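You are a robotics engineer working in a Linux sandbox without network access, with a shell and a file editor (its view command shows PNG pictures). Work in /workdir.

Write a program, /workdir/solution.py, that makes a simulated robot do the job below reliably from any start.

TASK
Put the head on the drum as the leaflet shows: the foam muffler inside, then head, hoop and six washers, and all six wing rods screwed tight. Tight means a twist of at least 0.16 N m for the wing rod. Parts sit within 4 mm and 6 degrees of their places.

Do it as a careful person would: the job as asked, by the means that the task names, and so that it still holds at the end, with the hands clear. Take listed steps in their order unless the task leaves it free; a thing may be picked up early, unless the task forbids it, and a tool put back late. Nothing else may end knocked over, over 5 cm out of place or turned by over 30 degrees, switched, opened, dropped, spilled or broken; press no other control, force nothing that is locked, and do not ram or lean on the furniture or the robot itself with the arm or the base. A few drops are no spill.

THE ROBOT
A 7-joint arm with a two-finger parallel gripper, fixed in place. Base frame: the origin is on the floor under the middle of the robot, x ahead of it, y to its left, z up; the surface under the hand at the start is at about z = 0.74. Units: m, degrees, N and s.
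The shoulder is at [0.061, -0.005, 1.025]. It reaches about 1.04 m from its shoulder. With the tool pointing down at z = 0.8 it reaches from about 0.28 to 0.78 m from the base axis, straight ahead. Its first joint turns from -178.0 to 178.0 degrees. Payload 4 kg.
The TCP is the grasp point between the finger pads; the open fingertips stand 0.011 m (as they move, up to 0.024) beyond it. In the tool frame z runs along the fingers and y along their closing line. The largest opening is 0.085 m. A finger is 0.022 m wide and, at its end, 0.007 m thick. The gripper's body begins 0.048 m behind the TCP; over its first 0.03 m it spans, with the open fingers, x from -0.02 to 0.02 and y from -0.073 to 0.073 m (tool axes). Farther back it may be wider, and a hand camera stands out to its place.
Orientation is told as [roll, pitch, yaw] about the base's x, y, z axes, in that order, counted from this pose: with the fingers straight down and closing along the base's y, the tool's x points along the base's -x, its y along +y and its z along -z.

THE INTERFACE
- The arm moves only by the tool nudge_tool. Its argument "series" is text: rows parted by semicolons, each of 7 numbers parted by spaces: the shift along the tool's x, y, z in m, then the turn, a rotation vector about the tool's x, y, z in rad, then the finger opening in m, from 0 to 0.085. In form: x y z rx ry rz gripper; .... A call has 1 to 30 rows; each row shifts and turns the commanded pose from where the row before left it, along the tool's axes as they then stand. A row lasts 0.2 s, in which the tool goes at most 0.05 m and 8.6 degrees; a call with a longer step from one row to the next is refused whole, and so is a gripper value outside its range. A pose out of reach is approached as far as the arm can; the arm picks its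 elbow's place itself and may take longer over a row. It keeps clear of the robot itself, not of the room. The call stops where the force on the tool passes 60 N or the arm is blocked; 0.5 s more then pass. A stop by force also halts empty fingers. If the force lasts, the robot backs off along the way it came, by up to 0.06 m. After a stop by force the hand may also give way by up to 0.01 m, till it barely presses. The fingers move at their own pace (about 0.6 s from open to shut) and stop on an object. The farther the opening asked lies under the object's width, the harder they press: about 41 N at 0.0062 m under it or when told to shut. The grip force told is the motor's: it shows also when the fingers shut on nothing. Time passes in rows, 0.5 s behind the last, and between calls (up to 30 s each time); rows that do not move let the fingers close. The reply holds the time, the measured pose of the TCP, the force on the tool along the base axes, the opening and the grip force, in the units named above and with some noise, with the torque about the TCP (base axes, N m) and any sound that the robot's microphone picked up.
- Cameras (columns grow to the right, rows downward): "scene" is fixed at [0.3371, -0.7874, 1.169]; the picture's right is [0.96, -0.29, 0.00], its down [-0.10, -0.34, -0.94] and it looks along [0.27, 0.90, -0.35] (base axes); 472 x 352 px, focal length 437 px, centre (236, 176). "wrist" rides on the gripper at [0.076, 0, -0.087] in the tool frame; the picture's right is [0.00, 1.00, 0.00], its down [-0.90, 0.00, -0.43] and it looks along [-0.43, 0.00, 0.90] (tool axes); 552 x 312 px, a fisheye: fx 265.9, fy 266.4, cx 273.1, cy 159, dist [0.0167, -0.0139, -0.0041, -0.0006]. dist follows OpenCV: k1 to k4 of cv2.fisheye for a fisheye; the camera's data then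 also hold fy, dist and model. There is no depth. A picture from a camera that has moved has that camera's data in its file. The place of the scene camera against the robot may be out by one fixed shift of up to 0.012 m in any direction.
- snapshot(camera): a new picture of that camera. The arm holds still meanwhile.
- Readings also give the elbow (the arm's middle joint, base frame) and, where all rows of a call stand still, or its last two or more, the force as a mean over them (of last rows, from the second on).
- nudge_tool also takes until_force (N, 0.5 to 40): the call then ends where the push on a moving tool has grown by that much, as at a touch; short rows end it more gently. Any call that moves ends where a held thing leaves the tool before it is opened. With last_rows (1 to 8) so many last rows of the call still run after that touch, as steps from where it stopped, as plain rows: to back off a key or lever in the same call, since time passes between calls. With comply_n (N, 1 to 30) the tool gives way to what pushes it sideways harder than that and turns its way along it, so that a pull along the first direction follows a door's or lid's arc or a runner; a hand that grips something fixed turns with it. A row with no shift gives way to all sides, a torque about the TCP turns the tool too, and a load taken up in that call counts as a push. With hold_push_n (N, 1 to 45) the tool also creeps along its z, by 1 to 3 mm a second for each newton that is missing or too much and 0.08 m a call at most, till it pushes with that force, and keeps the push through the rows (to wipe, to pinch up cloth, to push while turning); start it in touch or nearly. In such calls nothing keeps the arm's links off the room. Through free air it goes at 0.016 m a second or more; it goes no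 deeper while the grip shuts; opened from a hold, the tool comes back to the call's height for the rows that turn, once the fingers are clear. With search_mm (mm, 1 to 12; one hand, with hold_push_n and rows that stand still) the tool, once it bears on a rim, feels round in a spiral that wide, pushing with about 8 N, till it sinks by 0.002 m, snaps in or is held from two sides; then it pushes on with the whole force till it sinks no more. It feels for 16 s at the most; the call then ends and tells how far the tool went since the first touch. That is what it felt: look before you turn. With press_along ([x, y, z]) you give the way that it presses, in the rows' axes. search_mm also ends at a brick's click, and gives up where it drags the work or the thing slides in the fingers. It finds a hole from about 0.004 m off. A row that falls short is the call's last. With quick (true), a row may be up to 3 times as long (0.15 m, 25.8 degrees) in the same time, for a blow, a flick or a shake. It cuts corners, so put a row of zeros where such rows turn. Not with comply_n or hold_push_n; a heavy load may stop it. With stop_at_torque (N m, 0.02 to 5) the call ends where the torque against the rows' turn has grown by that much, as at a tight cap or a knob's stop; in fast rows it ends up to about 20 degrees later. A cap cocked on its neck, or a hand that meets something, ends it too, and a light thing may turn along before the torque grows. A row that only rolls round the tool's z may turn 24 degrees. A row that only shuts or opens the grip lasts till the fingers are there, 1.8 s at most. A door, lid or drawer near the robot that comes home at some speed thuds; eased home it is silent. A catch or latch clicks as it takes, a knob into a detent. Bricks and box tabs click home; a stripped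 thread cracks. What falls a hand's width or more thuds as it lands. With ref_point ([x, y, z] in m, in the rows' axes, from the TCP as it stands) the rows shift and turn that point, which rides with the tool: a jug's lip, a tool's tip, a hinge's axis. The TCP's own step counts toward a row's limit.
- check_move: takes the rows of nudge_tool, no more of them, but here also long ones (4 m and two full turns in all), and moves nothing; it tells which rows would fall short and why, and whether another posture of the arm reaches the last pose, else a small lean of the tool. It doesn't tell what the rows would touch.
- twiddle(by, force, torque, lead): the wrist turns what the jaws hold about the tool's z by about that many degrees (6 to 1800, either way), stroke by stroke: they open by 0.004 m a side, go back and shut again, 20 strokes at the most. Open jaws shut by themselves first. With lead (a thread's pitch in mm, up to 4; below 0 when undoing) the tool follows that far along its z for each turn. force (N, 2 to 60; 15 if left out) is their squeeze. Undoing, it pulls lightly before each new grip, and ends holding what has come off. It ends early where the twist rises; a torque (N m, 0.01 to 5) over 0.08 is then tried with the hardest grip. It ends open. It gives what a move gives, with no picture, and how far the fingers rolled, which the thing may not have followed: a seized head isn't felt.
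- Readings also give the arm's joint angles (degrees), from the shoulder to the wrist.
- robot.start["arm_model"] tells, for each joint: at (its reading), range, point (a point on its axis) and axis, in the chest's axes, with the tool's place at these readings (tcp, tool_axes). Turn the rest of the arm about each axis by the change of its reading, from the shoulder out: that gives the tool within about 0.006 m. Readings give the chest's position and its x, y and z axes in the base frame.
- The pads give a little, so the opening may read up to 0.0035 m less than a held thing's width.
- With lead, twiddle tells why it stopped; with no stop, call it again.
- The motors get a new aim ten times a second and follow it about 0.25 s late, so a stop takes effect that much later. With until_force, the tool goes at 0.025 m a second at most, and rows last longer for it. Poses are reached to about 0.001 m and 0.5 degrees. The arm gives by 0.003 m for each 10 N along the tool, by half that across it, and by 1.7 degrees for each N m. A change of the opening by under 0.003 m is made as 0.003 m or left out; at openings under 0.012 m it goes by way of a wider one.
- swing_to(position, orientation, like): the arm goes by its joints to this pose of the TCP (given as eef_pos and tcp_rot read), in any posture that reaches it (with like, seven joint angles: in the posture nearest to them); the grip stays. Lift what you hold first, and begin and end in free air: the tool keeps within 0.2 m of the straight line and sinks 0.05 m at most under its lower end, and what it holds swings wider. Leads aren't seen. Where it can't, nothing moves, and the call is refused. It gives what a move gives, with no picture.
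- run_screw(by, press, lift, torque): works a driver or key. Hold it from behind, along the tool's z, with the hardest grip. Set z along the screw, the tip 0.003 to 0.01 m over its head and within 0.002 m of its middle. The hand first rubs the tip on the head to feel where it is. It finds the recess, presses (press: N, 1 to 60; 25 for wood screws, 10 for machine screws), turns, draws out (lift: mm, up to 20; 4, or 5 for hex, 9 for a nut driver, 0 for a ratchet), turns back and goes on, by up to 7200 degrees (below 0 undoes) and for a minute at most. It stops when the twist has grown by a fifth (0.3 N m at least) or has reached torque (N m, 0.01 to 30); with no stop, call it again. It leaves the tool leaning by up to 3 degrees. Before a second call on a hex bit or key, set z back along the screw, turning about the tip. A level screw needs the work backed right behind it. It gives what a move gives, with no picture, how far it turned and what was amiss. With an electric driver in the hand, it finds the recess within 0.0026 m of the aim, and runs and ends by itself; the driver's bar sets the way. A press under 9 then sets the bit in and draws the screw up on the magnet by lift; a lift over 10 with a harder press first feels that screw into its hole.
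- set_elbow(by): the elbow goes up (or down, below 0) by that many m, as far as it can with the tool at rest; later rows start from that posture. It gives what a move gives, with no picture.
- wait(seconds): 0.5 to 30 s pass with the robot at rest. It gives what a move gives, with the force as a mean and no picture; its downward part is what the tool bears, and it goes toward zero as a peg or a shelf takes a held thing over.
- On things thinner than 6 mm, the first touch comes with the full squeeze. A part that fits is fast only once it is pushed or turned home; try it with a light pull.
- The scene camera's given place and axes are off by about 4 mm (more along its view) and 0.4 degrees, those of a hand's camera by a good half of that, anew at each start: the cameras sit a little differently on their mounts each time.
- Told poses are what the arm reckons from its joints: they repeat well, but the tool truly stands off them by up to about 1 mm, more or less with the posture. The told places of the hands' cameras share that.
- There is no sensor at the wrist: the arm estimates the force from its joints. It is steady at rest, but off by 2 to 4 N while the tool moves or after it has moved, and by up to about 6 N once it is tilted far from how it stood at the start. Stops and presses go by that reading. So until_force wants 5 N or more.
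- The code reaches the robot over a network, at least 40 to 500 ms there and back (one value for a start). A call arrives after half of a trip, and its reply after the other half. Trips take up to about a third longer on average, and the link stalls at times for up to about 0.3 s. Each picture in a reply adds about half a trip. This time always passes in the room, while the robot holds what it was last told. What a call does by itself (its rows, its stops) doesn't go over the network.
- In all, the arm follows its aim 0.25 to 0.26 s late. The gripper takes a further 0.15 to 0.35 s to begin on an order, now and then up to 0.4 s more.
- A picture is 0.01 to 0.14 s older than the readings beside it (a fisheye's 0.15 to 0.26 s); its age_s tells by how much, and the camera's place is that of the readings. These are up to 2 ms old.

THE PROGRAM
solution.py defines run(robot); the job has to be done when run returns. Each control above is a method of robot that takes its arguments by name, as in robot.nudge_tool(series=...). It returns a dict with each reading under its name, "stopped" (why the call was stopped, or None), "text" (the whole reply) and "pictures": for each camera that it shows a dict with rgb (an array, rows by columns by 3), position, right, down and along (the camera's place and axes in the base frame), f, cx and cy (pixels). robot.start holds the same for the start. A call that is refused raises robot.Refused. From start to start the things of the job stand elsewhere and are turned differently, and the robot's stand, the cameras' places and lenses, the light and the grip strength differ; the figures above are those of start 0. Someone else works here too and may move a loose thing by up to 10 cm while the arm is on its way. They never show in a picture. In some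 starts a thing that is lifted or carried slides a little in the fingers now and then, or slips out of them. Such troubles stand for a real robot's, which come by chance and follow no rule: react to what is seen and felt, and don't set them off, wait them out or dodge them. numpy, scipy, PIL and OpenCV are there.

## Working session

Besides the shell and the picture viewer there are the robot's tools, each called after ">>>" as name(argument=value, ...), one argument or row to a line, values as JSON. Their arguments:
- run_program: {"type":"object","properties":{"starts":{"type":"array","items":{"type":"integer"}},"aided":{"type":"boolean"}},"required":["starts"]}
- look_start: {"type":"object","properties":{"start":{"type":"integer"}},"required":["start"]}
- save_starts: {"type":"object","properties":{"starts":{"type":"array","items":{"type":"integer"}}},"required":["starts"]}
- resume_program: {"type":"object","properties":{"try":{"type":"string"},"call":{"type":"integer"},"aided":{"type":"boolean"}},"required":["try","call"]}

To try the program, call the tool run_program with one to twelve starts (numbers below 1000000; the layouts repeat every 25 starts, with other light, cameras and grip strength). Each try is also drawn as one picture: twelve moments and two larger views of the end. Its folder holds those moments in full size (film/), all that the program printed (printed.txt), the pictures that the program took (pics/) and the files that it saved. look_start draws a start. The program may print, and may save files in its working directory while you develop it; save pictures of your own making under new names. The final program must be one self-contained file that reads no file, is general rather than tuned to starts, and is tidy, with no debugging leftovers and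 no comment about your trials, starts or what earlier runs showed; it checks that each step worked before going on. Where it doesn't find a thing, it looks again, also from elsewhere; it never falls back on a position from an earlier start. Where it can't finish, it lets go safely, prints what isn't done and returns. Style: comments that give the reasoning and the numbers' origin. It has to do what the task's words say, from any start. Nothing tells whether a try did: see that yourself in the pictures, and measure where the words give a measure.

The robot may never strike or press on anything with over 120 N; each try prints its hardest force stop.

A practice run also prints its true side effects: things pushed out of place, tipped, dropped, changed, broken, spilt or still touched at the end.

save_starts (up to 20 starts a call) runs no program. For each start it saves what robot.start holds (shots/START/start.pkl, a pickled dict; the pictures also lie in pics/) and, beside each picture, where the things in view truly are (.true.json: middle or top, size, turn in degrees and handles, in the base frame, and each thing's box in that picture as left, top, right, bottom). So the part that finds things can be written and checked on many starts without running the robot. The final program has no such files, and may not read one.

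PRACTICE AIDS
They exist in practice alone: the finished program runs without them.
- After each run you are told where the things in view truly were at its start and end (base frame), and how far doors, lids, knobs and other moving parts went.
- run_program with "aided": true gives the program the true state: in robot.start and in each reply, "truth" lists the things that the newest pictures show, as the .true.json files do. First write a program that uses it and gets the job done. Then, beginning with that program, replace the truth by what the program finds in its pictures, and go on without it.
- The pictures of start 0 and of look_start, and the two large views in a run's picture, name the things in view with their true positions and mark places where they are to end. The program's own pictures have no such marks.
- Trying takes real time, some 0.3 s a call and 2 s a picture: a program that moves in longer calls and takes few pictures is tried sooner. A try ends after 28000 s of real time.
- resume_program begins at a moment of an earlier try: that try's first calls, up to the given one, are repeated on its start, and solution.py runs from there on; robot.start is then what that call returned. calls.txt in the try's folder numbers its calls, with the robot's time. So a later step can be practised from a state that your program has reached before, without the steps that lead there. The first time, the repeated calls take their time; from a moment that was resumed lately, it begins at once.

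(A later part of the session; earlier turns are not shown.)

```bash
cd /workdir && cat src/m_parts.py src/n_fasten.py
```

```text
# ---------------------------------------------------------------------------- muffler, head and hoop

class BigParts:
    """Each step looks at its part, ends if that is in place, and else moves it and looks again."""

    def __init__(self, hand, racking):
        self.hand, self.racking, self.bench, self.arm = hand, racking, hand.bench, hand.arm

    def off_centre(self, p):
        return at(p - self.bench.shell[0], 0)

    def muffler_in(self, guess):
        bench = self.bench
        for _ in range(8):
            with self.hand.mending():
                bench.locate_muffler(guess)
                p, R = bench.muffler
                # The ring leaves it 2.5 mm all round; standing on the ring, it would lean by 6 degrees.
                if np.linalg.norm(self.off_centre(p)) < 0.0035 and angle(R[:, 2], UP) < 4 \
                        and p[2] < SHELL_FLOOR + 0.034:
                    return
                guess = self.move_muffler(p, R)
                continue
            guess = at(self.hand.mishap_place, 0.785)
        raise Failed("the muffler is not in its ring")

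    def move_muffler(self, p, R):
        """Stands the muffler in its ring or, if no hold allows that, lays it on the table; tells where."""
        bench, arm = self.bench, self.arm
        bench.muffler = None
        solids = bench.solids()
        if angle(R[:, 2], UP) < 5:
            R = np.eye(3)
        holds = ranked(muffler_holds(p, R), solids, arm, 0.002)
        seat = at(bench.shell[0], SHELL_FLOOR + 0.0275)       # 3 mm too low, so that it surely touches
        standing = [(0, seat, frame(end * UP, heading(yaw))) for end in (1, -1) for yaw in range(0, 360, 15)]
        level = turn_onto(R[:, 2], at(R[:, 2], 0) + 1e-6) @ R
        lying = [(cost, at(place, TABLE + 0.026), turn(UP, bearing(place) + yaw - bearing(level[:, 2])) @ level)
                 for cost, place in bench.free_places(0.07) for yaw in (60, 120, 240, 300)]
        for poses in (standing, lying):
            for hold in holds[:30]:
                k = best_placing(hold, poses, solids, arm, 0.004)
                if k is not None:
                    LOG('PLAN muffler', 'stand' if poses is standing else 'lay', 'lean %.0f' % angle(hold.R[:, 2], -UP), hold.width)
                    self.hand.take(hold)
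                    TRUE_HELD(bench, hold, 'muffler')
                    self.hand.lay_down(poses[k][1:])
                    return poses[k][1]
        raise Failed("the muffler can't be got at")

    def head_on(self):
        bench, guess = self.bench, self.bench.head[0]
        for _ in range(8):
            with self.hand.mending():
                p, R = bench.head = bench.locate(HEAD, guess)
                off = np.linalg.norm(self.off_centre(p))
                if off < 0.003 and p[2] < FILM_TOP + 0.003 and angle(R[:, 2], UP) < 2:
                    return
                if off < 0.05:
                    self.shove_head(p)
                elif not self.move_head(p, R):
                    self.racking.run(force=True)      # rods may lie where the hand has to go
                    continue
                guess = at(bench.shell[0], FILM_TOP)
                continue
            guess = at(self.hand.mishap_place, FILM_ON_PEDESTAL)
        raise Failed("the head is not on the shell")

    def move_head(self, p, R):
        """Hooks the far side of the head's ring over the shell's rim, with the finger under its near side
        between two lugs, and draws that finger out. False if the head can't be got at."""
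        bench, arm, hand = self.bench, self.arm, self.hand
        head, bench.head = bench.head, None
        solids = bench.solids()
        for hold in ranked(head_holds(p, R), solids, arm, 0.001)[:10]:
            poses = []
            for azimuth in bearing(bench.shell[1][:, 0]) + np.arange(30, 360, 60):
                ahead = heading(azimuth)
                level = frame(UP, np.cross(UP, ahead))
                poses.append((0, at(bench.shell[0], FILM_TOP + 0.013) + 0.003 * ahead,
                              turn(np.cross(UP, ahead), 7) @ level))
            k = best_placing(hold, poses, solids, arm, -0.006)
            if k is not None:
                break
        else:
            bench.head = head
            return False
        LOG('PLAN head az %.0f dip %.0f to %.0f' % (bearing(hold.R[:, 2]) - bench.board.yaw, 90 - angle(hold.R[:, 2], -UP), 30 + 60 * k))
        hand.take(hold, lift=0.13)
        p, R = hold.tool_pose(*poses[k][1:])
        arm.move(arm.aim_p, turn_onto(hold.R[:, 2], at(hold.R[:, 2], 0)) @ hold.R, twist=4)
        bench.go(p + UP * 0.03, R)
        TRUE_HELD(bench, hold, 'head')
        back = -unit(at(R[:, 2], 0))
        arm.follow([(p, R), (p + 0.003 * back, R)], step=0.004)
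        ST(arm, 'head down')
        arm.set_grip(0.026)
        arm.shift(-R[:, 2] * 0.03, step=0.004)
        hand.let_go(0.026, unit(UP + 0.4 * back))
        return True

    def shove_head(self, p):
        """Pushes a head that lies on the rim toward the middle, with both fingertips, till it drops on."""
        bench, arm = self.bench, self.arm
        inward = -unit(self.off_centre(p))
        arm.grip = 0.04
        for lean in (0, 15, 30):
            for side in (0, 180):
                R = turn(np.cross(p, UP), lean) @ tool(bearing(inward) + side)
                tip = at(bench.shell[0], 0.8215 + 0.011 * np.sin(np.radians(lean))) - 0.115 * inward
                end = tip - R[:, 2] * tip_reach(arm.grip)
                start = end - inward * (np.linalg.norm(self.off_centre(p)) + 0.012)
                if arm.reaches(start + UP * 0.04, R):
                    bench.go(start + UP * 0.04, R)
                    arm.move(start, step=0.005, until_force=6)
                    arm.move(end, step=0.002, until_force=5)
                    ST(arm, 'shoved')
                    arm.follow([(arm.aim_p - 0.004 * inward, R), (arm.aim_p - 0.004 * inward + UP * 0.05, R)], step=0.01)
                    return
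        raise Failed("the head's edge is out of reach")

    def hoop_miss(self, p, R):
        """The shell's pose turned to match the hoop's ears, and how far the worst ear is off its lug."""
        centre, axes = self.bench.shell
        axes = turn(UP, bearing(R[:, 0]) + wrap(bearing(axes[:, 0]) - bearing(R[:, 0]), 60))
        return axes, np.linalg.norm((p + six() @ R.T - centre - six() @ axes.T)[:, :2], axis=1).max()

    def hoop_on(self):
        bench, guess = self.bench, self.bench.hoop[0]
        for attempt in range(8):
            with self.hand.mending():
                p, R = bench.hoop = bench.locate(HOOP, guess)
                axes, miss = self.hoop_miss(p, R)
                LOG('hoop miss %.1f' % (miss * 1000))
                seated = abs(p[2] - EAR_TOP) < 0.003 and angle(R[:, 2], UP) < 1.5 and miss < 0.012
                # The lugs' countersinks take up 3 mm; less is asked for at first.
                if seated and miss < (0.0016 if attempt < 4 else 0.0028):
                    shell = bearing(bench.shell[1][:, 0])
                    bench.hoop = p, turn(UP, shell + wrap(bearing(R[:, 0]) - shell, 60))
                    return
                if seated:
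                    self.slide_hoop(p, R, axes)
                else:
                    self.move_hoop(p, R)
                guess = at(bench.shell[0], EAR_TOP)
                continue
            guess = at(self.hand.mishap_place, EAR_ON_BOARD)
        raise Failed("the hoop is not on the head")

    def move_hoop(self, p, R):
        """Hooks the hoop's far side over the head's ring, draws it back and lowers the near side."""
        bench, arm, hand = self.bench, self.arm, self.hand
        bench.hoop = None
        solids = bench.solids()
        # On the drum, the head's film lets the inner finger in by only 14 mm.
        depth = 0.016 if p[2] < 0.8 else 0.012
        centre, axes = bench.shell
        poses = [(0, at(centre, EAR_TOP + 0.008), axes @ turn(UP, 60 * k)) for k in range(6)]
        for hold in ranked(hoop_holds(p, R, depth), solids, arm, -0.001):
            k = best_placing(hold, poses, solids, arm, -0.001)
            if k is not None:
                break
        else:
            raise Failed("the hoop can't be got at")
        hand.take(hold, lift=0.14)
        bench.go(*hold.tool_pose(poses[k][1] + UP * 0.06, poses[k][2]))
        # It droops in the fingers by 2 or 3 degrees; the ears near the camera show just how it hangs.
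        view = bench.picture()
        p, R = hold.thing_pose(arm.p, arm.R)
        wall = arm.p + arm.R[:, 2] * tip_reach(hold.width)
        ahead = unit(at(p - wall, 0))
        droop = turn(np.cross(UP, ahead), 2.5)
        p, R = wall + droop @ (p - wall), droop @ R
        hold.seat(arm.p, arm.R, p, R)
        TRUE_HELD(bench, hold, 'hoop', False)
        *seen, share = fit([view], HOOP, p, R, [0.001, 0.001, 0.003, 2, 2, 2], (8, 5, 3, 2, 2))
        if share > 0.5:
            hold.seat(arm.p, arm.R, *seen)
        LOG('   in hand share %.2f' % share)
        TRUE_HELD(bench, hold, 'hoop', False)
        p, R = hold.tool_pose(at(centre, EAR_TOP + 0.0055), turn(np.cross(UP, ahead), 3) @ poses[k][2])
        arm.move(p + 0.003 * ahead + UP * 0.014, R, step=0.015, twist=4)
        arm.refine()
        arm.follow([(p + 0.003 * ahead, R), (p - 0.0025 * ahead, R)], step=0.003)
        arm.shift(-UP * 0.015, step=0.002, until_force=5)
        ST(arm, 'hoop down')
        arm.move(at(p, arm.p[2] + 0.0005), step=0.002)
        hand.let_go(0.016)

    def slide_hoop(self, p, R, axes):
        """Slides and turns a seated hoop till its ears are over the lugs."""
        bench, arm, hand = self.bench, self.arm, self.hand
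        bench.hoop = None
        hold, = ranked(hoop_holds(p, R, 0.01), bench.solids(), arm, -0.001)[:1]
        bench.hoop = p, R
        hand.grip(hold)
        arm.move(*hold.tool_pose(at(bench.shell[0], p[2]), axes), step=0.001, twist=1)
        hand.let_go(0.016)

    def draw_drum(self):
        """Draws the drum toward the shoulder by a lug, till the tool can stand upright over every lug."""
        bench, arm = self.bench, self.arm
        for _ in range(4):
            with self.hand.mending():
                centre = bench.shell[0]
                inward = unit(at(arm.kin.points[1] - centre, 0))
                far = max(bench.lugs(), key=lambda lug: -lug @ inward)
                need = next(d for d in np.arange(0, 0.3, 0.005)
                            if arm.reaches(at(far + d * inward, 0.925), tool(bearing(far) + 180)))
                LOG('draw need', need)
                if need == 0:
                    return
                outward = unit(max(bench.lugs(), key=lambda lug: lug @ inward) - centre)
                R = tool(bearing(-outward), 10, 180)
                p = at(centre + 0.123 * outward, 0.792) - R[:, 2] * tip_reach(0.016)
                self.hand.grip(Hold(p, R, 0.016, 0.036, -R[:, 2], p, R, np.zeros((0, 4))))
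                self.hand.hold = None       # it is not to be lifted, whatever happens
                # The drum takes about 8 N to slide, and so lags 4 mm behind the tool.
                arm.shift(inward * (need + 0.008), step=0.01)
                ST(arm, 'drawn')
                arm.shift(-inward * 0.003)
                self.hand.let_go(0.03, -R[:, 2])
                bench.shell = centre + inward * need, bench.shell[1]
                bench.head = at(bench.shell[0], FILM_TOP), np.eye(3)
            bench.shell = bench.locate(SHELL, bench.shell[0])
            bench.head = at(bench.shell[0], FILM_TOP), np.eye(3)
        raise Failed("the far lugs are out of reach")

    def push_drum_to(self, home):
        """Pushes the drum from inside the hoop's far wall, so that it trails straight behind the fingers."""
        bench, arm = self.bench, self.arm
        centre = bench.shell[0]
        if np.linalg.norm(home - centre) < 0.01:
            return
        ahead = unit(at(home - centre, 0))
        arm.set_grip(0)
        for lean in (10, 15, 20, 25, 30):
            for side in (90, -90):
                R = tool(bearing(ahead), lean, side)
                # The shut fingertips are 14 mm thick, and go 3 mm over the film.
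                tip = UP * (FILM_TOP + 0.003 + 0.007 * np.sin(np.radians(lean))) - R[:, 2] * tip_reach(0)
                start, end = at(centre, 0) + 0.085 * ahead + tip, at(home, 0) + 0.099 * ahead + tip
                if arm.reaches(end + UP * 0.05, R) and arm.reaches(end, R):
                    bench.go(start + UP * 0.04, R)
                    arm.move(start, step=0.005, until_force=6)
                    arm.move(end, step=0.008)
                    ST(arm, 'pushed')
                    arm.follow([(end - 0.012 * ahead, R), (end - 0.012 * ahead + UP * 0.07, R)], step=0.012)
                    return


# ---------------------------------------------------------------------------- washers and rods

class Fastening:
    WASHER_ON_STRIP, WASHER_ON_EAR = Board.STRIP_TOP + 0.0045, EAR_TOP + 0.0045      # heights of its middle
    THREAD = 0.809      # where a rod's tip meets the thread; six turns of 1 mm later it is tight
    WIDE = 0.042        # the opening in which the fingers pass round a wing

    def __init__(self, hand, racking):
        self.hand, self.racking, self.bench, self.arm = hand, racking, hand.bench, hand.arm
        self.seats = list(range(6))         # of the strip, where a washer may still be

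    def inspect(self, k):
        """Looks at ear k; gives its place, and that of the washer on it, if any."""
        bench = self.bench
        centre, axes = bench.hoop
        axes = axes @ turn(UP, 60 * k)
        outward = bearing(axes[:, 0])
        for _ in range(3):
            view = bench.look_down(centre + 0.121 * axes[:, 0], (outward, outward + 180))
            red = [view.on_level(pixel, self.WASHER_ON_EAR) for pixel, area in red_spots(view) if area > 60]
            red = [p for p in red if np.linalg.norm(p - centre - 0.121 * axes[:, 0]) < 0.018]
            p, _, share = fit([view], EAR_RIM if red else EAR, centre, axes, [0.003, 0.003, 0, 0, 0, 0], (6, 4, 2, 2))
            ear = p + 0.121 * axes[:, 0]
            level = [w for w in level_washers(view, self.WASHER_ON_EAR) if np.linalg.norm(w - ear) < 0.012]
            EARLOG(bench, k, ear, share, red, level)
            if share > 0.5:
                return ear, (level + red + [None])[0], bool(level)
            centre, axes = bench.hoop = bench.locate(HOOP, centre)
            axes = turn(UP, outward + wrap(bearing(axes[:, 0]) - outward, 60))
            bench.hoop = centre, axes @ turn(UP, -60 * k)
        raise Failed("an ear of the hoop is not in sight")

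    def washer_hold(self, p, yaws):
        """The fingertips stop 2.5 mm over what the washer stands on."""
        tcp = p + UP * (tip_reach(0.016) - 0.002)
        holds = [(0, Hold(tcp, tool(yaw), 0.016, 0.03, UP, p, tool(yaw), np.array([[0, 0, 0, 0.011]]), 0.012))
                 for yaw in yaws]
        bench = self.bench
        return (ranked(holds, bench.solids(), self.arm, 0.0) + [None])[0]

    def next_washer(self):
        """A hold on the next washer of the strip."""
        bench = self.bench
        while self.seats:
            seat = at(bench.board.washer_seats[self.seats[0]], self.WASHER_ON_STRIP)
            yaws = bearing(seat) + 180 + np.arange(-90, 91, 30)
            view = bench.look_down(seat, yaws)
            for p in level_washers(view, seat[2]):
                if np.linalg.norm(p - seat) < 0.006:
                    WASHLOG(p)
                    return self.washer_hold(p, [bearing(-self.arm.aim_R[:, 0])]) or self.washer_hold(p, yaws)
            self.seats.pop(0)
        raise Failed("a washer is missing")

    def washer_on(self, k):
        """Sees to it that a washer sits in ear k, and notes just where."""
        bench, arm, hand = self.bench, self.arm, self.hand
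        for _ in range(6):
            with hand.mending():
                bench.washers.pop(k, None)
                ear, washer, level = self.inspect(k)
                if level and np.linalg.norm((washer - ear)[:2]) < 0.0015:
                    bench.washers[k] = washer
                    return
                outward = bearing(ear - bench.hoop[0])
                R = min((tool(outward), tool(outward + 180)), key=lambda R: turn_between(R, arm.aim_R))
                if washer is None:
                    hand.take(self.next_washer(), lift=0.05)
                    self.seats.pop(0)
                else:
                    hand.take(self.washer_hold(washer + UP * 0.002, [bearing(-R[:, 0])]), lift=0.05)
                p, R = hand.hold.tool_pose(at(ear, self.WASHER_ON_EAR), R)
                bench.go(p + UP * 0.02, R)
                arm.move(p + UP * 0.007, step=0.005)
                arm.refine()
                TRUE_HELD(bench, hand.hold, 'washer')
                arm.move(p - UP * 0.001, step=0.002, until_force=5)
                ST(arm, 'washer down %s' % ((arm.p - p) * 1000).round(1))
                hand.let_go(0.026)
        raise Failed("a washer doesn't sit in its ear")

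    def next_rod(self):
        """Looks at the racked rod nearest to the drum; if it is gone, all rods are sought and racked anew."""
        bench = self.bench
        for _ in range(4):
            racked = [rod for rod in bench.rods if rod.hole is not None]
            if racked:
                old = min(racked, key=lambda rod: rod.hole)
                wing = bearing(old.R[:, 0])
                view = bench.look_down(old.p, (wing, wing + 180))
                rod = racked_rod([view], [rod_evidence(view)], bench.board, old.hole)
                bench.rods.remove(old)
                if rod is not None:
                    SHOW(bench, 'next rod', [rod])
                    return rod
            self.racking.rack_all()
        raise Failed("a rod is missing")

    def insert(self, k):
        """Takes a rod from the rack and puts it through washer k into the lug."""
        bench, arm, hand = self.bench, self.arm, self.hand
        rod = self.next_rod()
        solids, seat = bench.solids(), bench.washers[k]
        place = at(seat, self.THREAD + Rod.TIP)
        poses = [(0, place, frame(-UP, heading(bearing(seat) + yaw))) for yaw in range(0, 360, 15)]
        for hold in islice(rod_holds(rod, (FLATS, ENDS), bench.fixed(), bench.loose(), arm, True), 12):
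            i = best_placing(hold, poses, solids, arm, 0.002)
            if i is not None:
                break
        else:
            raise Failed("a rod in the rack can't be got at")
        PLAN(rod, hold, k, poses[i][1:])
        try:
            hand.take(hold, lift=0.055)
        except Mishap:
            bench.rods.append(rod)
            raise
        p, R = hold.tool_pose(*poses[i][1:])
        bench.go(p + UP * 0.036, R)
        view = bench.picture()
        held = Rod(*hold.thing_pose(arm.p, arm.R))
        *seen, share = fit([view], Rod.STEM_SHAPE, held.p, held.R, [0.0007] * 3 + [3] * 3, (8, 5, 3, 2, 2))
        LOG('   hover share %.2f tip moved %s' % (share, ((Rod(*seen).tip - held.tip) * 1000).round(1)))
        TRUE_ROD(bench, hold)
        arm.refine()
        arm.move(p - UP * 0.004, step=0.003, until_force=6)
        ST(arm, 'rod down %s' % ((arm.p - p) * 1000).round(1))
        if arm.p[2] > p[2] + 0.008:
            arm.move(p + UP * 0.04, step=0.005)
            raise Mishap("a rod didn't go into its lug")
        arm.set_grip(self.WIDE)
        hand.hold, arm.load = None, np.zeros((0, 4))
        bench.screwed[k] = Rod(place, poses[i][2], k)

    def twist(self):
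        """The torque about the upright, as a mean at rest."""
        self.arm.rest(1.0)
        return self.arm.reply["ft_torque"][2]

    def screw(self, k):
        """Turns rod k by half turns, taking its wing by the flats, till it is tight. True if it is."""
        bench, arm = self.bench, self.arm
        rod = bench.screwed[k]
        middle = bearing(rod.p) + 180       # of the strokes; there the last joint is in the middle of its range
        yaw = middle + wrap(bearing(rod.R[:, 0]) - middle, 180)
        p = rod.p + UP * (tip_reach(0.007) - 0.006)
        arm.grip = self.WIDE
        if np.linalg.norm(arm.p - p) > 0.004 or angle(arm.R[:, 2], -UP) > 2:
            arm.shift(UP * 0.035, step=0.012)
            del bench.screwed[k]
            bench.go(p + UP * 0.035, tool(middle))
            bench.screwed[k] = rod
            arm.move(p, step=0.008, until_force=9)
            arm.report_trouble()
        tight = False
        for stroke in range(20):
            arm.roll(wrap(bearing(-arm.aim_R[:, 0]) - middle) - (yaw - middle))
            arm.refine(at_most=2)
            arm.move(p, tool(yaw))
            arm.set_grip(0)
            if abs(arm.opening - 0.007) > 0.003:
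                ST(arm, 'no wing')
                break
            arm.roll(yaw - middle + 90, 0.0005, stop_at_torque=0.45)
            turned = yaw - middle - wrap(bearing(-arm.aim_R[:, 0]) - middle)
            p = p - UP * 0.001 * turned / 360
            ST(arm, 'stroke %d turned %.0f off %s' % (stroke, turned, ((arm.p - p) * 1000).round(1))) if arm.stopped or stroke % 4 == 0 else 0
            loaded = self.twist() if arm.stopped else None
            wing = yaw - turned
            bench.screwed[k] = Rod(at(rod.p, p[2] + 0.006 - tip_reach(0.007)), frame(-UP, heading(wing + 90)), k)
            arm.set_grip(self.WIDE)
            # The reading has an offset, which shows once the fingers are open. Twice what is asked is sure.
            tight = loaded is not None and abs(loaded - self.twist()) > 0.32
            LOG('      twist', loaded, arm.reply["ft_torque"][2]) if loaded is not None else 0
            if tight:
                break
            yaw = middle + 90 if turned > yaw - middle + 85 else wing
        arm.shift(UP * 0.035, step=0.012)
        return tight

    def rod_in(self, k):
        for _ in range(5):
            with self.hand.mending():
                if k not in self.bench.screwed:
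                    self.washer_on(k)
                    self.insert(k)
                if self.screw(k):
                    return
        raise Failed("a rod is not tight")
```

```bash
cd /workdir && cat src/j_bench.py src/l_rack.py
```

```text
# ---------------------------------------------------------------------------- looking about

class Bench:
    """What is known of the things on the table, and the ways to look at them."""

    def __init__(self, robot):
        self.robot, self.arm = robot, Arm(robot)
        self.mount = np.zeros(6)
        self.gain = colour_gain(robot.start["pictures"]["wrist"]["rgb"])
        self.board = self.shell = self.head = self.hoop = self.muffler = None
        self.rods, self.cloths = [], []
        self.washers, self.screwed = {}, {}     # on the drum, by the number of the lug

    def parts(self):
        """The drum's parts as solids, but for the rods."""
        solids = []
        if self.shell is not None:
            p, R = self.shell
            solids += [post(p, Board.TOP, 0.829, 0.1015, 0.0945),
                       post(p, Board.TOP, SHELL_FLOOR + 0.003, 0.1)]
            solids += [Box(p + R @ (lug * 0.94) - UP * 0.02, R @ turn(UP, 60 * k), [0.016, 0.008, 0.02])
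                       for k, lug in enumerate(six())]
        if self.head is not None:
            p, R = self.head
            solids += [Cylinder(p - 0.013 * R[:, 2], p, 0.107)]
        if self.hoop is not None:
            p, R = self.hoop
            solids += [Cylinder(p - 0.014 * R[:, 2], p + 0.016 * R[:, 2], 0.106, 0.103)]
            solids += [Cylinder(p + R @ (ear - 0.003 * UP), p + R @ ear, 0.012) for ear in six()]
        if self.muffler is not None:
            p, R = self.muffler
            solids += [Cylinder(p - 0.0305 * R[:, 2], p + 0.0305 * R[:, 2], 0.0275)]
        return solids + [post(p, EAR_TOP, EAR_TOP + 0.009, 0.008) for p in self.washers.values()]

    def fixed(self):
        """All that the hand must not touch."""
        standing = [rod for rod in self.rods if rod.hole is not None] + list(self.screwed.values())
        return self.board.solids + [self.board.leaflet] + self.parts() + [s for rod in standing for s in rod.solids]

    def loose(self):
        """What takes no harm from a light touch."""
        return self.cloths + [solid for rod in self.rods if rod.hole is None for solid in rod.solids]

    def solids(self):
        return self.fixed() + self.loose() if self.board else []

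    def lugs(self):
        return self.shell[0] + six() @ self.shell[1].T

    def free_places(self, room):
        """Places on the table before the board with that much room about them, each with a cost."""
        places = self.board.grid((-0.27, -0.3), (-0.22, 0.4), 0.04, [TABLE])
        gap = np.min([solid.distance(places + UP * 0.02) for solid in self.solids()], 0)
        return [(300 * max(0.1 - g, 0), p) for g, p in zip(gap, places) if g > room and 0.4 < np.hypot(*p[:2]) < 0.62]

    def go(self, p, R):
        self.arm.travel(p, R, self.solids())

    def picture(self, screened=False):
        """A picture from where the hand is. `screened` takes the shell and the head to hide what is behind."""
        arm = self.arm
        arm.rest()          # the picture is up to 0.26 s older than the readings
        screens = list(self.board.solids) if self.board else []
        if screened:
            screens += [post(self.shell[0], Board.TOP, 0.829, 0.1015),
                        Cylinder(self.head[0] - 0.013 * self.head[1][:, 2], self.head[0], 0.107)]
        reply = self.robot.snapshot(camera="wrist")
        KEEP(self, reply)
        return View(reply["pictures"]["wrist"], self.mount, self.gain, (arm.p, arm.R, arm.opening), screens)

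    def vantage(self, eye, target, yaws=(0, 25, -25, 50, -50, 80, -80, 115, -115)):
        """A pose of the tool that has its camera at the eye and the target clear of the fingers in the
        picture, or None. The camera is best on the far side of the tool, for the last joint's sake."""
        arm, solids, hand = self.arm, self.solids(), hand_shape(round(self.arm.grip, 3))
        options = [tool(bearing(eye) + 180 + yaw, -lean) for yaw in yaws for lean in (12, 2, 24, -10, 36, -22, 48)]
        if len(yaws) > 1 and abs(arm.q[6]) < 70 and arm.aim_R[2, 2] < -0.85:
            options.insert(0, arm.aim_R)
        for R in options:
            x, y, z = R.T @ unit(target - eye)
            p = eye - R @ CAMERA
            if 5 < np.degrees(np.arctan2(-x, z)) < 29 and abs(y) < 0.45 \
                    and clearance(p, R, hand, solids) > 0.016 and arm.reaches(p, R):
                return p, R
        return None

    def look(self, target, offset, screened=False, **options):
        """A picture of the target from this offset in the board's axes, or from higher up or nearer to
        the robot if need be."""
        self.arm.grip = 0.085
        eye = target + self.board.axes @ offset
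        for up, back in ((0, 0), (0.02, 0), (0, 0.03), (0.04, 0), (0.02, 0.06), (0.07, 0.03), (0.04, 0.12), (0.1, 0.2)):
            pose = self.vantage(eye + UP * up - unit(at(eye, 0)) * back, target, **options)
            if pose is not None:
                self.go(*pose)
                return self.picture(screened)
        raise Mishap("there is no place to look from")

    def look_down(self, target, yaws):
        """A picture of a small thing with the tool upright and the camera all but straight over it. Thus an
        error in its height hardly shifts it, and the camera's own error is the same wherever it is used."""
        options = []
        for yaw in yaws:
            R = tool(yaw)
            p = target + UP * 0.175 + R @ ([0.015, 0, 0] - CAMERA)
            postures = self.arm.postures(p, R)
            if postures and clearance(p, R, hand_shape(round(self.arm.grip, 3)), self.solids()) > 0.008:
                options.append((self.arm.strain(postures[0]) + 0.2 * abs(postures[0][6]), yaw, p, R))
        if not options:
            return self.look(target, (0, 0, 0.18))
        self.go(*min(options, key=lambda option: option[0])[2:])
        return self.picture()

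    def find_the_board(self):
        """The board from the first picture or, failing that, from pictures all round."""
        arm = self.arm
        views = [View(self.robot.start["pictures"]["wrist"], self.mount, self.gain, (arm.p, arm.R, arm.opening))]
        board, share = find_board(views)
        for azimuth in (0, 45, -45, 85, -85):
            if share > 0.28:
                break
            self.go(0.5 * heading(azimuth) + UP * 1.08, tool(azimuth + 180, -15))
            views.append(self.picture())
            board, share = find_board(views)
        if share <= 0.28:
            raise Failed("the work board is not in sight")
        self.set_board(board)

    def set_board(self, board):
        """Until they are looked at, the big parts are taken to be where the board has room for them."""
        self.board = board
        self.shell = board.place(0.035, 0, LUG_TOP), board.axes
        self.hoop = board.place(0.025, -0.295, EAR_ON_BOARD), board.axes
        self.head = board.place(0.022, 0.295, FILM_ON_PEDESTAL), board.axes

    def calibrate(self):
        views = []
        for shift in (0.0, 0.03, -0.03):
            row = self.board.place(Board.ROW, -0.29 + shift, Board.STRIP_TOP)
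            for yaw, offset in ((-85, (0, -0.03, 0.2)), (0, (0, 0, 0.18)), (85, (0, 0.03, 0.2))):
                views.append(self.look(row, offset, yaws=[yaw]))
            result = calibrate(views, self.board)
            if result is not None:
                self.mount = result[0]
                self.set_board(result[1])
                return
        raise Failed("the washers are not in sight")

    def tour(self, wide):
        """Pictures of the table before the board and of the board about the rack or, with `wide`, of all."""
        front = (-0.52, -0.38, -0.23, -0.08, 0.07, 0.21, 0.34, 0.47) if wide else (-0.22, -0.09, 0.05, 0.2, 0.33, 0.46)
        stops = [(-0.25, b) for b in front] + [(-0.085, b) for b in reversed(front) if wide or b > 0]
        stops += [(0.08, b) for b in front if wide]
        return [self.look(self.board.place(a + 0.02, b, 0.76), (-0.02, 0, 0.25), screened=True) for a, b in stops]

    def survey(self, wide=False):
        """Looks for the cloths and the rods; gives the pictures."""
        views = self.tour(wide)
        self.cloths = find_cloths(views, self.board)
        self.board = aligned(views, self.board)
        corners = ((-0.38, -0.62), (0.2, 0.6)) if wide else ((-0.35, -0.25), (0.03, 0.55))
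        self.rods = find_rods(views, self.board, *corners, self.parts() + self.cloths)
        SHOW(self, 'survey')
        return views

    def study(self, p):
        """Looks closely at the rods about a place, from the side that the rack doesn't hide, and gives the
        one nearest to it, if any."""
        a, b, _ = self.board.local(p)
        side = 1 if a > Board.ROW else -1
        views = [self.look(p, offset, screened=True) for offset in
                 ((0.012 * side, -0.055, 0.155), (0.055 * side, 0, 0.155), (0.012 * side, 0.055, 0.155))]
        found = find_rods(views, self.board, (a - 0.075, b - 0.075), (a + 0.075, b + 0.075),
                          self.parts() + self.cloths)
        self.rods = found + [rod for rod in self.rods if (rod.hole is not None or np.linalg.norm(rod.p - p) > 0.035)
                             and all(np.linalg.norm(rod.p - new.p) > 0.018 for new in found)]
        SHOW(self, 'study', found)
        return min([rod for rod in found if rod.hole is None and np.linalg.norm(rod.p - p) < 0.05],
                   key=lambda rod: np.linalg.norm(rod.p - p), default=None)

    def over(self, p):
        return [self.look(p, (-0.02, side * 0.06, 0.25)) for side in (-1, 1)]

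    def locate(self, shape, guess):
        """Looks for the shell, the head or the hoop about the guess, then all over the board."""
        places = [guess] + [self.board.place(a, b, guess[2]) for a in (0.02, -0.17) for b in (0.3, 0.15, 0, -0.15, -0.3)]
        for place in sorted(places, key=lambda place: np.linalg.norm(place - guess)):
            views = self.over(place)
            pose = find_round(views, shape, place)
            if pose is not None and np.linalg.norm((pose[0] - place)[:2]) > 0.03:
                views = self.over(pose[0])
                pose = find_round(views, shape, pose[0])
            if pose is not None:
                ROUND(self, shape, pose, views)
                return pose
        raise Failed("a part of the drum is not in sight")

    def locate_muffler(self, guess):
        """Looks closely for the muffler about the guess, or else all over the table first."""
        for _ in range(4):
            if guess is None:
                pose = find_muffler(self.tour(wide=True), self.board, (-0.38, -0.6), (0.2, 0.6))
            else:
                a, b, _ = self.board.local(guess)
                views = [self.look(guess, offset) for offset in ((0, -0.07, 0.2), (-0.07, 0, 0.2), (0, 0.07, 0.2))]
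                pose = find_muffler(views, self.board, (a - 0.15, b - 0.2), (a + 0.15, b + 0.2))
                if pose is not None and np.linalg.norm(pose[0] - guess) < 0.04:
                    self.muffler = pose
                    MUFF(self, pose)
                    return
            guess = pose and pose[0]
        raise Failed("the muffler is not in sight")


# ---------------------------------------------------------------------------- standing the rods in the rack

class Racking:
    """The rods lie about, but can be screwed in only when held from above. So each is taken with the tool
    leaning toward its tip, turned upright and stood in the rack. One that lies badly for that is first
    laid down elsewhere."""
    DEPTH = 0.016       # how far into its hole a rod is put before it is let slide home

    def __init__(self, hand):
        self.hand, self.bench, self.arm = hand, hand.bench, hand.arm

    def hole_poses(self, holes):
        """Poses of a rod put into these holes, each with a cost: far holes are a last resort, and rods
        that still lie by a hole would be harder to get at."""
        bench, poses = self.bench, []
        for k in holes:
            hole = bench.board.rack_holes[k]
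            cost = 30 * (not self.arm.reaches(hole + UP * 0.09, tool(bearing(hole) + 180)))
            cost += sum(12 for rod in bench.rods if rod.hole is None and np.linalg.norm((rod.p - hole)[:2]) < 0.06)
            poses += [(cost, hole + UP * (Rod.TIP - self.DEPTH), frame(-UP, heading(yaw)))
                      for yaw in range(0, 360, 15)]
        return poses

    def table_poses(self, rod):
        """Poses of the rod laid on free table with its tip pointing away from the robot."""
        poses, flat = [], at(rod.axis, 0) + 1e-6
        level = turn_onto(rod.axis, 0.8 * unit(flat) + 0.2 * rod.axis) @ rod.R
        for cost, p in self.bench.free_places(0.06):
            for yaw in (-60, -35, 35, 60):
                R = turn(UP, bearing(p) + yaw - bearing(level[:, 2])) @ level
                low = clearance(p, R, Rod.BALLS, [])
                poses.append((cost + 30 * np.linalg.norm(p - rod.p), p + UP * (0.003 - low), R))
        return poses

    def plan(self, rod, force):
        """A hold on the rod, the hole to put it in (None for the table) and its pose there; or None. Only
        with `force` may the fingers push other rods aside."""
        bench, arm = self.bench, self.arm
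        rods, bench.rods = bench.rods, [other for other in bench.rods if other is not rod]
        fixed, loose = bench.fixed(), bench.loose()
        holes = [k for k in range(6) if all(other.hole != k for other in rods)]
        ways = (((ENDS, FLATS), True, self.hole_poses(holes), 0.003),
                ((ENDS, FLATS, SHANK), False, self.table_poses(rod), -0.001))
        bench.rods = rods
        for faces, upright, poses, least_gap in ways:
            for hold in islice(rod_holds(rod, faces, fixed, loose, arm, upright), 8):
                k = None if hold.crowded and not force else best_placing(hold, poses, fixed + loose, arm, least_gap)
                if k is not None:
                    return hold, holes[k // 24] if upright else None, poses[k][1:]
        return None

    def stand(self, k, pose):
        """Brings the held rod over hole k, looks at its tip and the hole, and puts it in. The camera can't
        tell how far off the tip is, so that way is felt out. False if the hole isn't found."""
        arm, bench, hold = self.arm, self.bench, self.hand.hold
        p, R = hold.tool_pose(*pose)
        bench.go(p + UP * (self.DEPTH + 0.008), R)
        view = bench.picture()
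        rod = Rod(*hold.thing_pose(arm.p, arm.R))
        place, axes, share = fit([view], Rod.STEM_SHAPE, rod.p, rod.R, [0.0007] * 3 + [3] * 3, (8, 5, 3, 2, 2))
        tip = Rod(place, axes).tip if share > 0.4 else rod.tip
        hole = bench.board.rack_holes[k]
        seen, _, clear = fit([view], HOLE, hole, np.eye(3), [0.001] * 3 + [0] * 3, (5, 3, 2))
        miss = at((seen if clear > 0.6 else hole) - tip, 0)
        LOG('   hover share %.2f tip moved %s hole %.2f moved %s miss %s' % (share, (tip - rod.tip).round(4), clear, (seen - hole).round(4), miss.round(4)))
        TRUE_ROD(bench, hold)
        aim = at(arm.p + miss, p[2])
        ahead = unit(at(hole - view.origin, 0))
        aside = np.cross(UP, ahead)
        for x, y in ((0, 0), (-2, 0), (2, 0), (-4, 0), (4, 0), (1, 2), (1, -2), (-1, 2), (-1, -2), (-6, 0), (6, 0)):
            there = aim + (x * ahead + y * aside) / 1000
            arm.move(there + UP * (self.DEPTH + 0.004), R, step=0.004)
            arm.report_trouble()
            arm.move(there, step=0.003, until_force=6)
            ST(arm, 'probe %d %d depth %.4f' % (x, y, there[2] + self.DEPTH - arm.p[2]))
            if arm.p[2] < there[2] + self.DEPTH - 0.008:
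                return True
            arm.move(at(arm.aim_p, there[2] + self.DEPTH + 0.004))
        return False

    def move(self, rod, hold, k, pose):
        hand, bench = self.hand, self.bench
        PLAN(rod, hold, k, pose)
        bench.rods.remove(rod)
        try:
            hand.take(hold)
        except Mishap:
            bench.rods.append(rod)
            raise
        if k is not None and self.stand(k, pose):
            hand.let_go(hold.opening)
            bench.rods.append(Rod(pose[0] - UP * (Rod.TIP - Rod.COLLAR - self.DEPTH), pose[1], k))
            return
        if k is not None:
            self.arm.shift(UP * 0.03)
            poses = self.table_poses(rod)
            k = best_placing(hold, poses, bench.solids(), self.arm, -0.001)
            if k is None:
                raise Mishap("there is no room to lay a rod down")
            pose = poses[k][1:]
        hand.lay_down(pose)
        bench.rods.append(Rod(*pose))

    def run(self, force=False, wanted=lambda rod: True):
        """Racks the loose rods that can be got at, those nearest to the rack first, while it is empty."""
        bench, passed = self.bench, []
        for _ in range(24):
            waiting = [rod for rod in bench.rods if rod.hole is None and wanted(rod)
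                       and all(np.linalg.norm(rod.p - p) > 0.015 for p in passed)]
            if not waiting:
                return
            rod = min(waiting, key=lambda rod: bench.board.rack.distance(rod.p))
            with self.hand.mending():
                rod = bench.study(rod.p + 0.012 * rod.axis)
                plan = rod and self.plan(rod, force)
                if plan:
                    self.move(rod, *plan)
                elif rod:
                    LOG('no plan', bench.board.local(rod.p))
                    passed.append(rod.p)

    def rack_all(self):
        """Goes on till pictures show a rod in the rack for each lug that has none."""
        bench = self.bench
        for attempt in range(6):
            self.run()
            self.run()
            self.run(force=True)
            bench.survey()
            if len(bench.rods) + len(bench.screwed) < 6:
                bench.survey(wide=True)
            if sum(rod.hole is not None for rod in bench.rods) + len(bench.screwed) >= 6:
                return True
        return False
```

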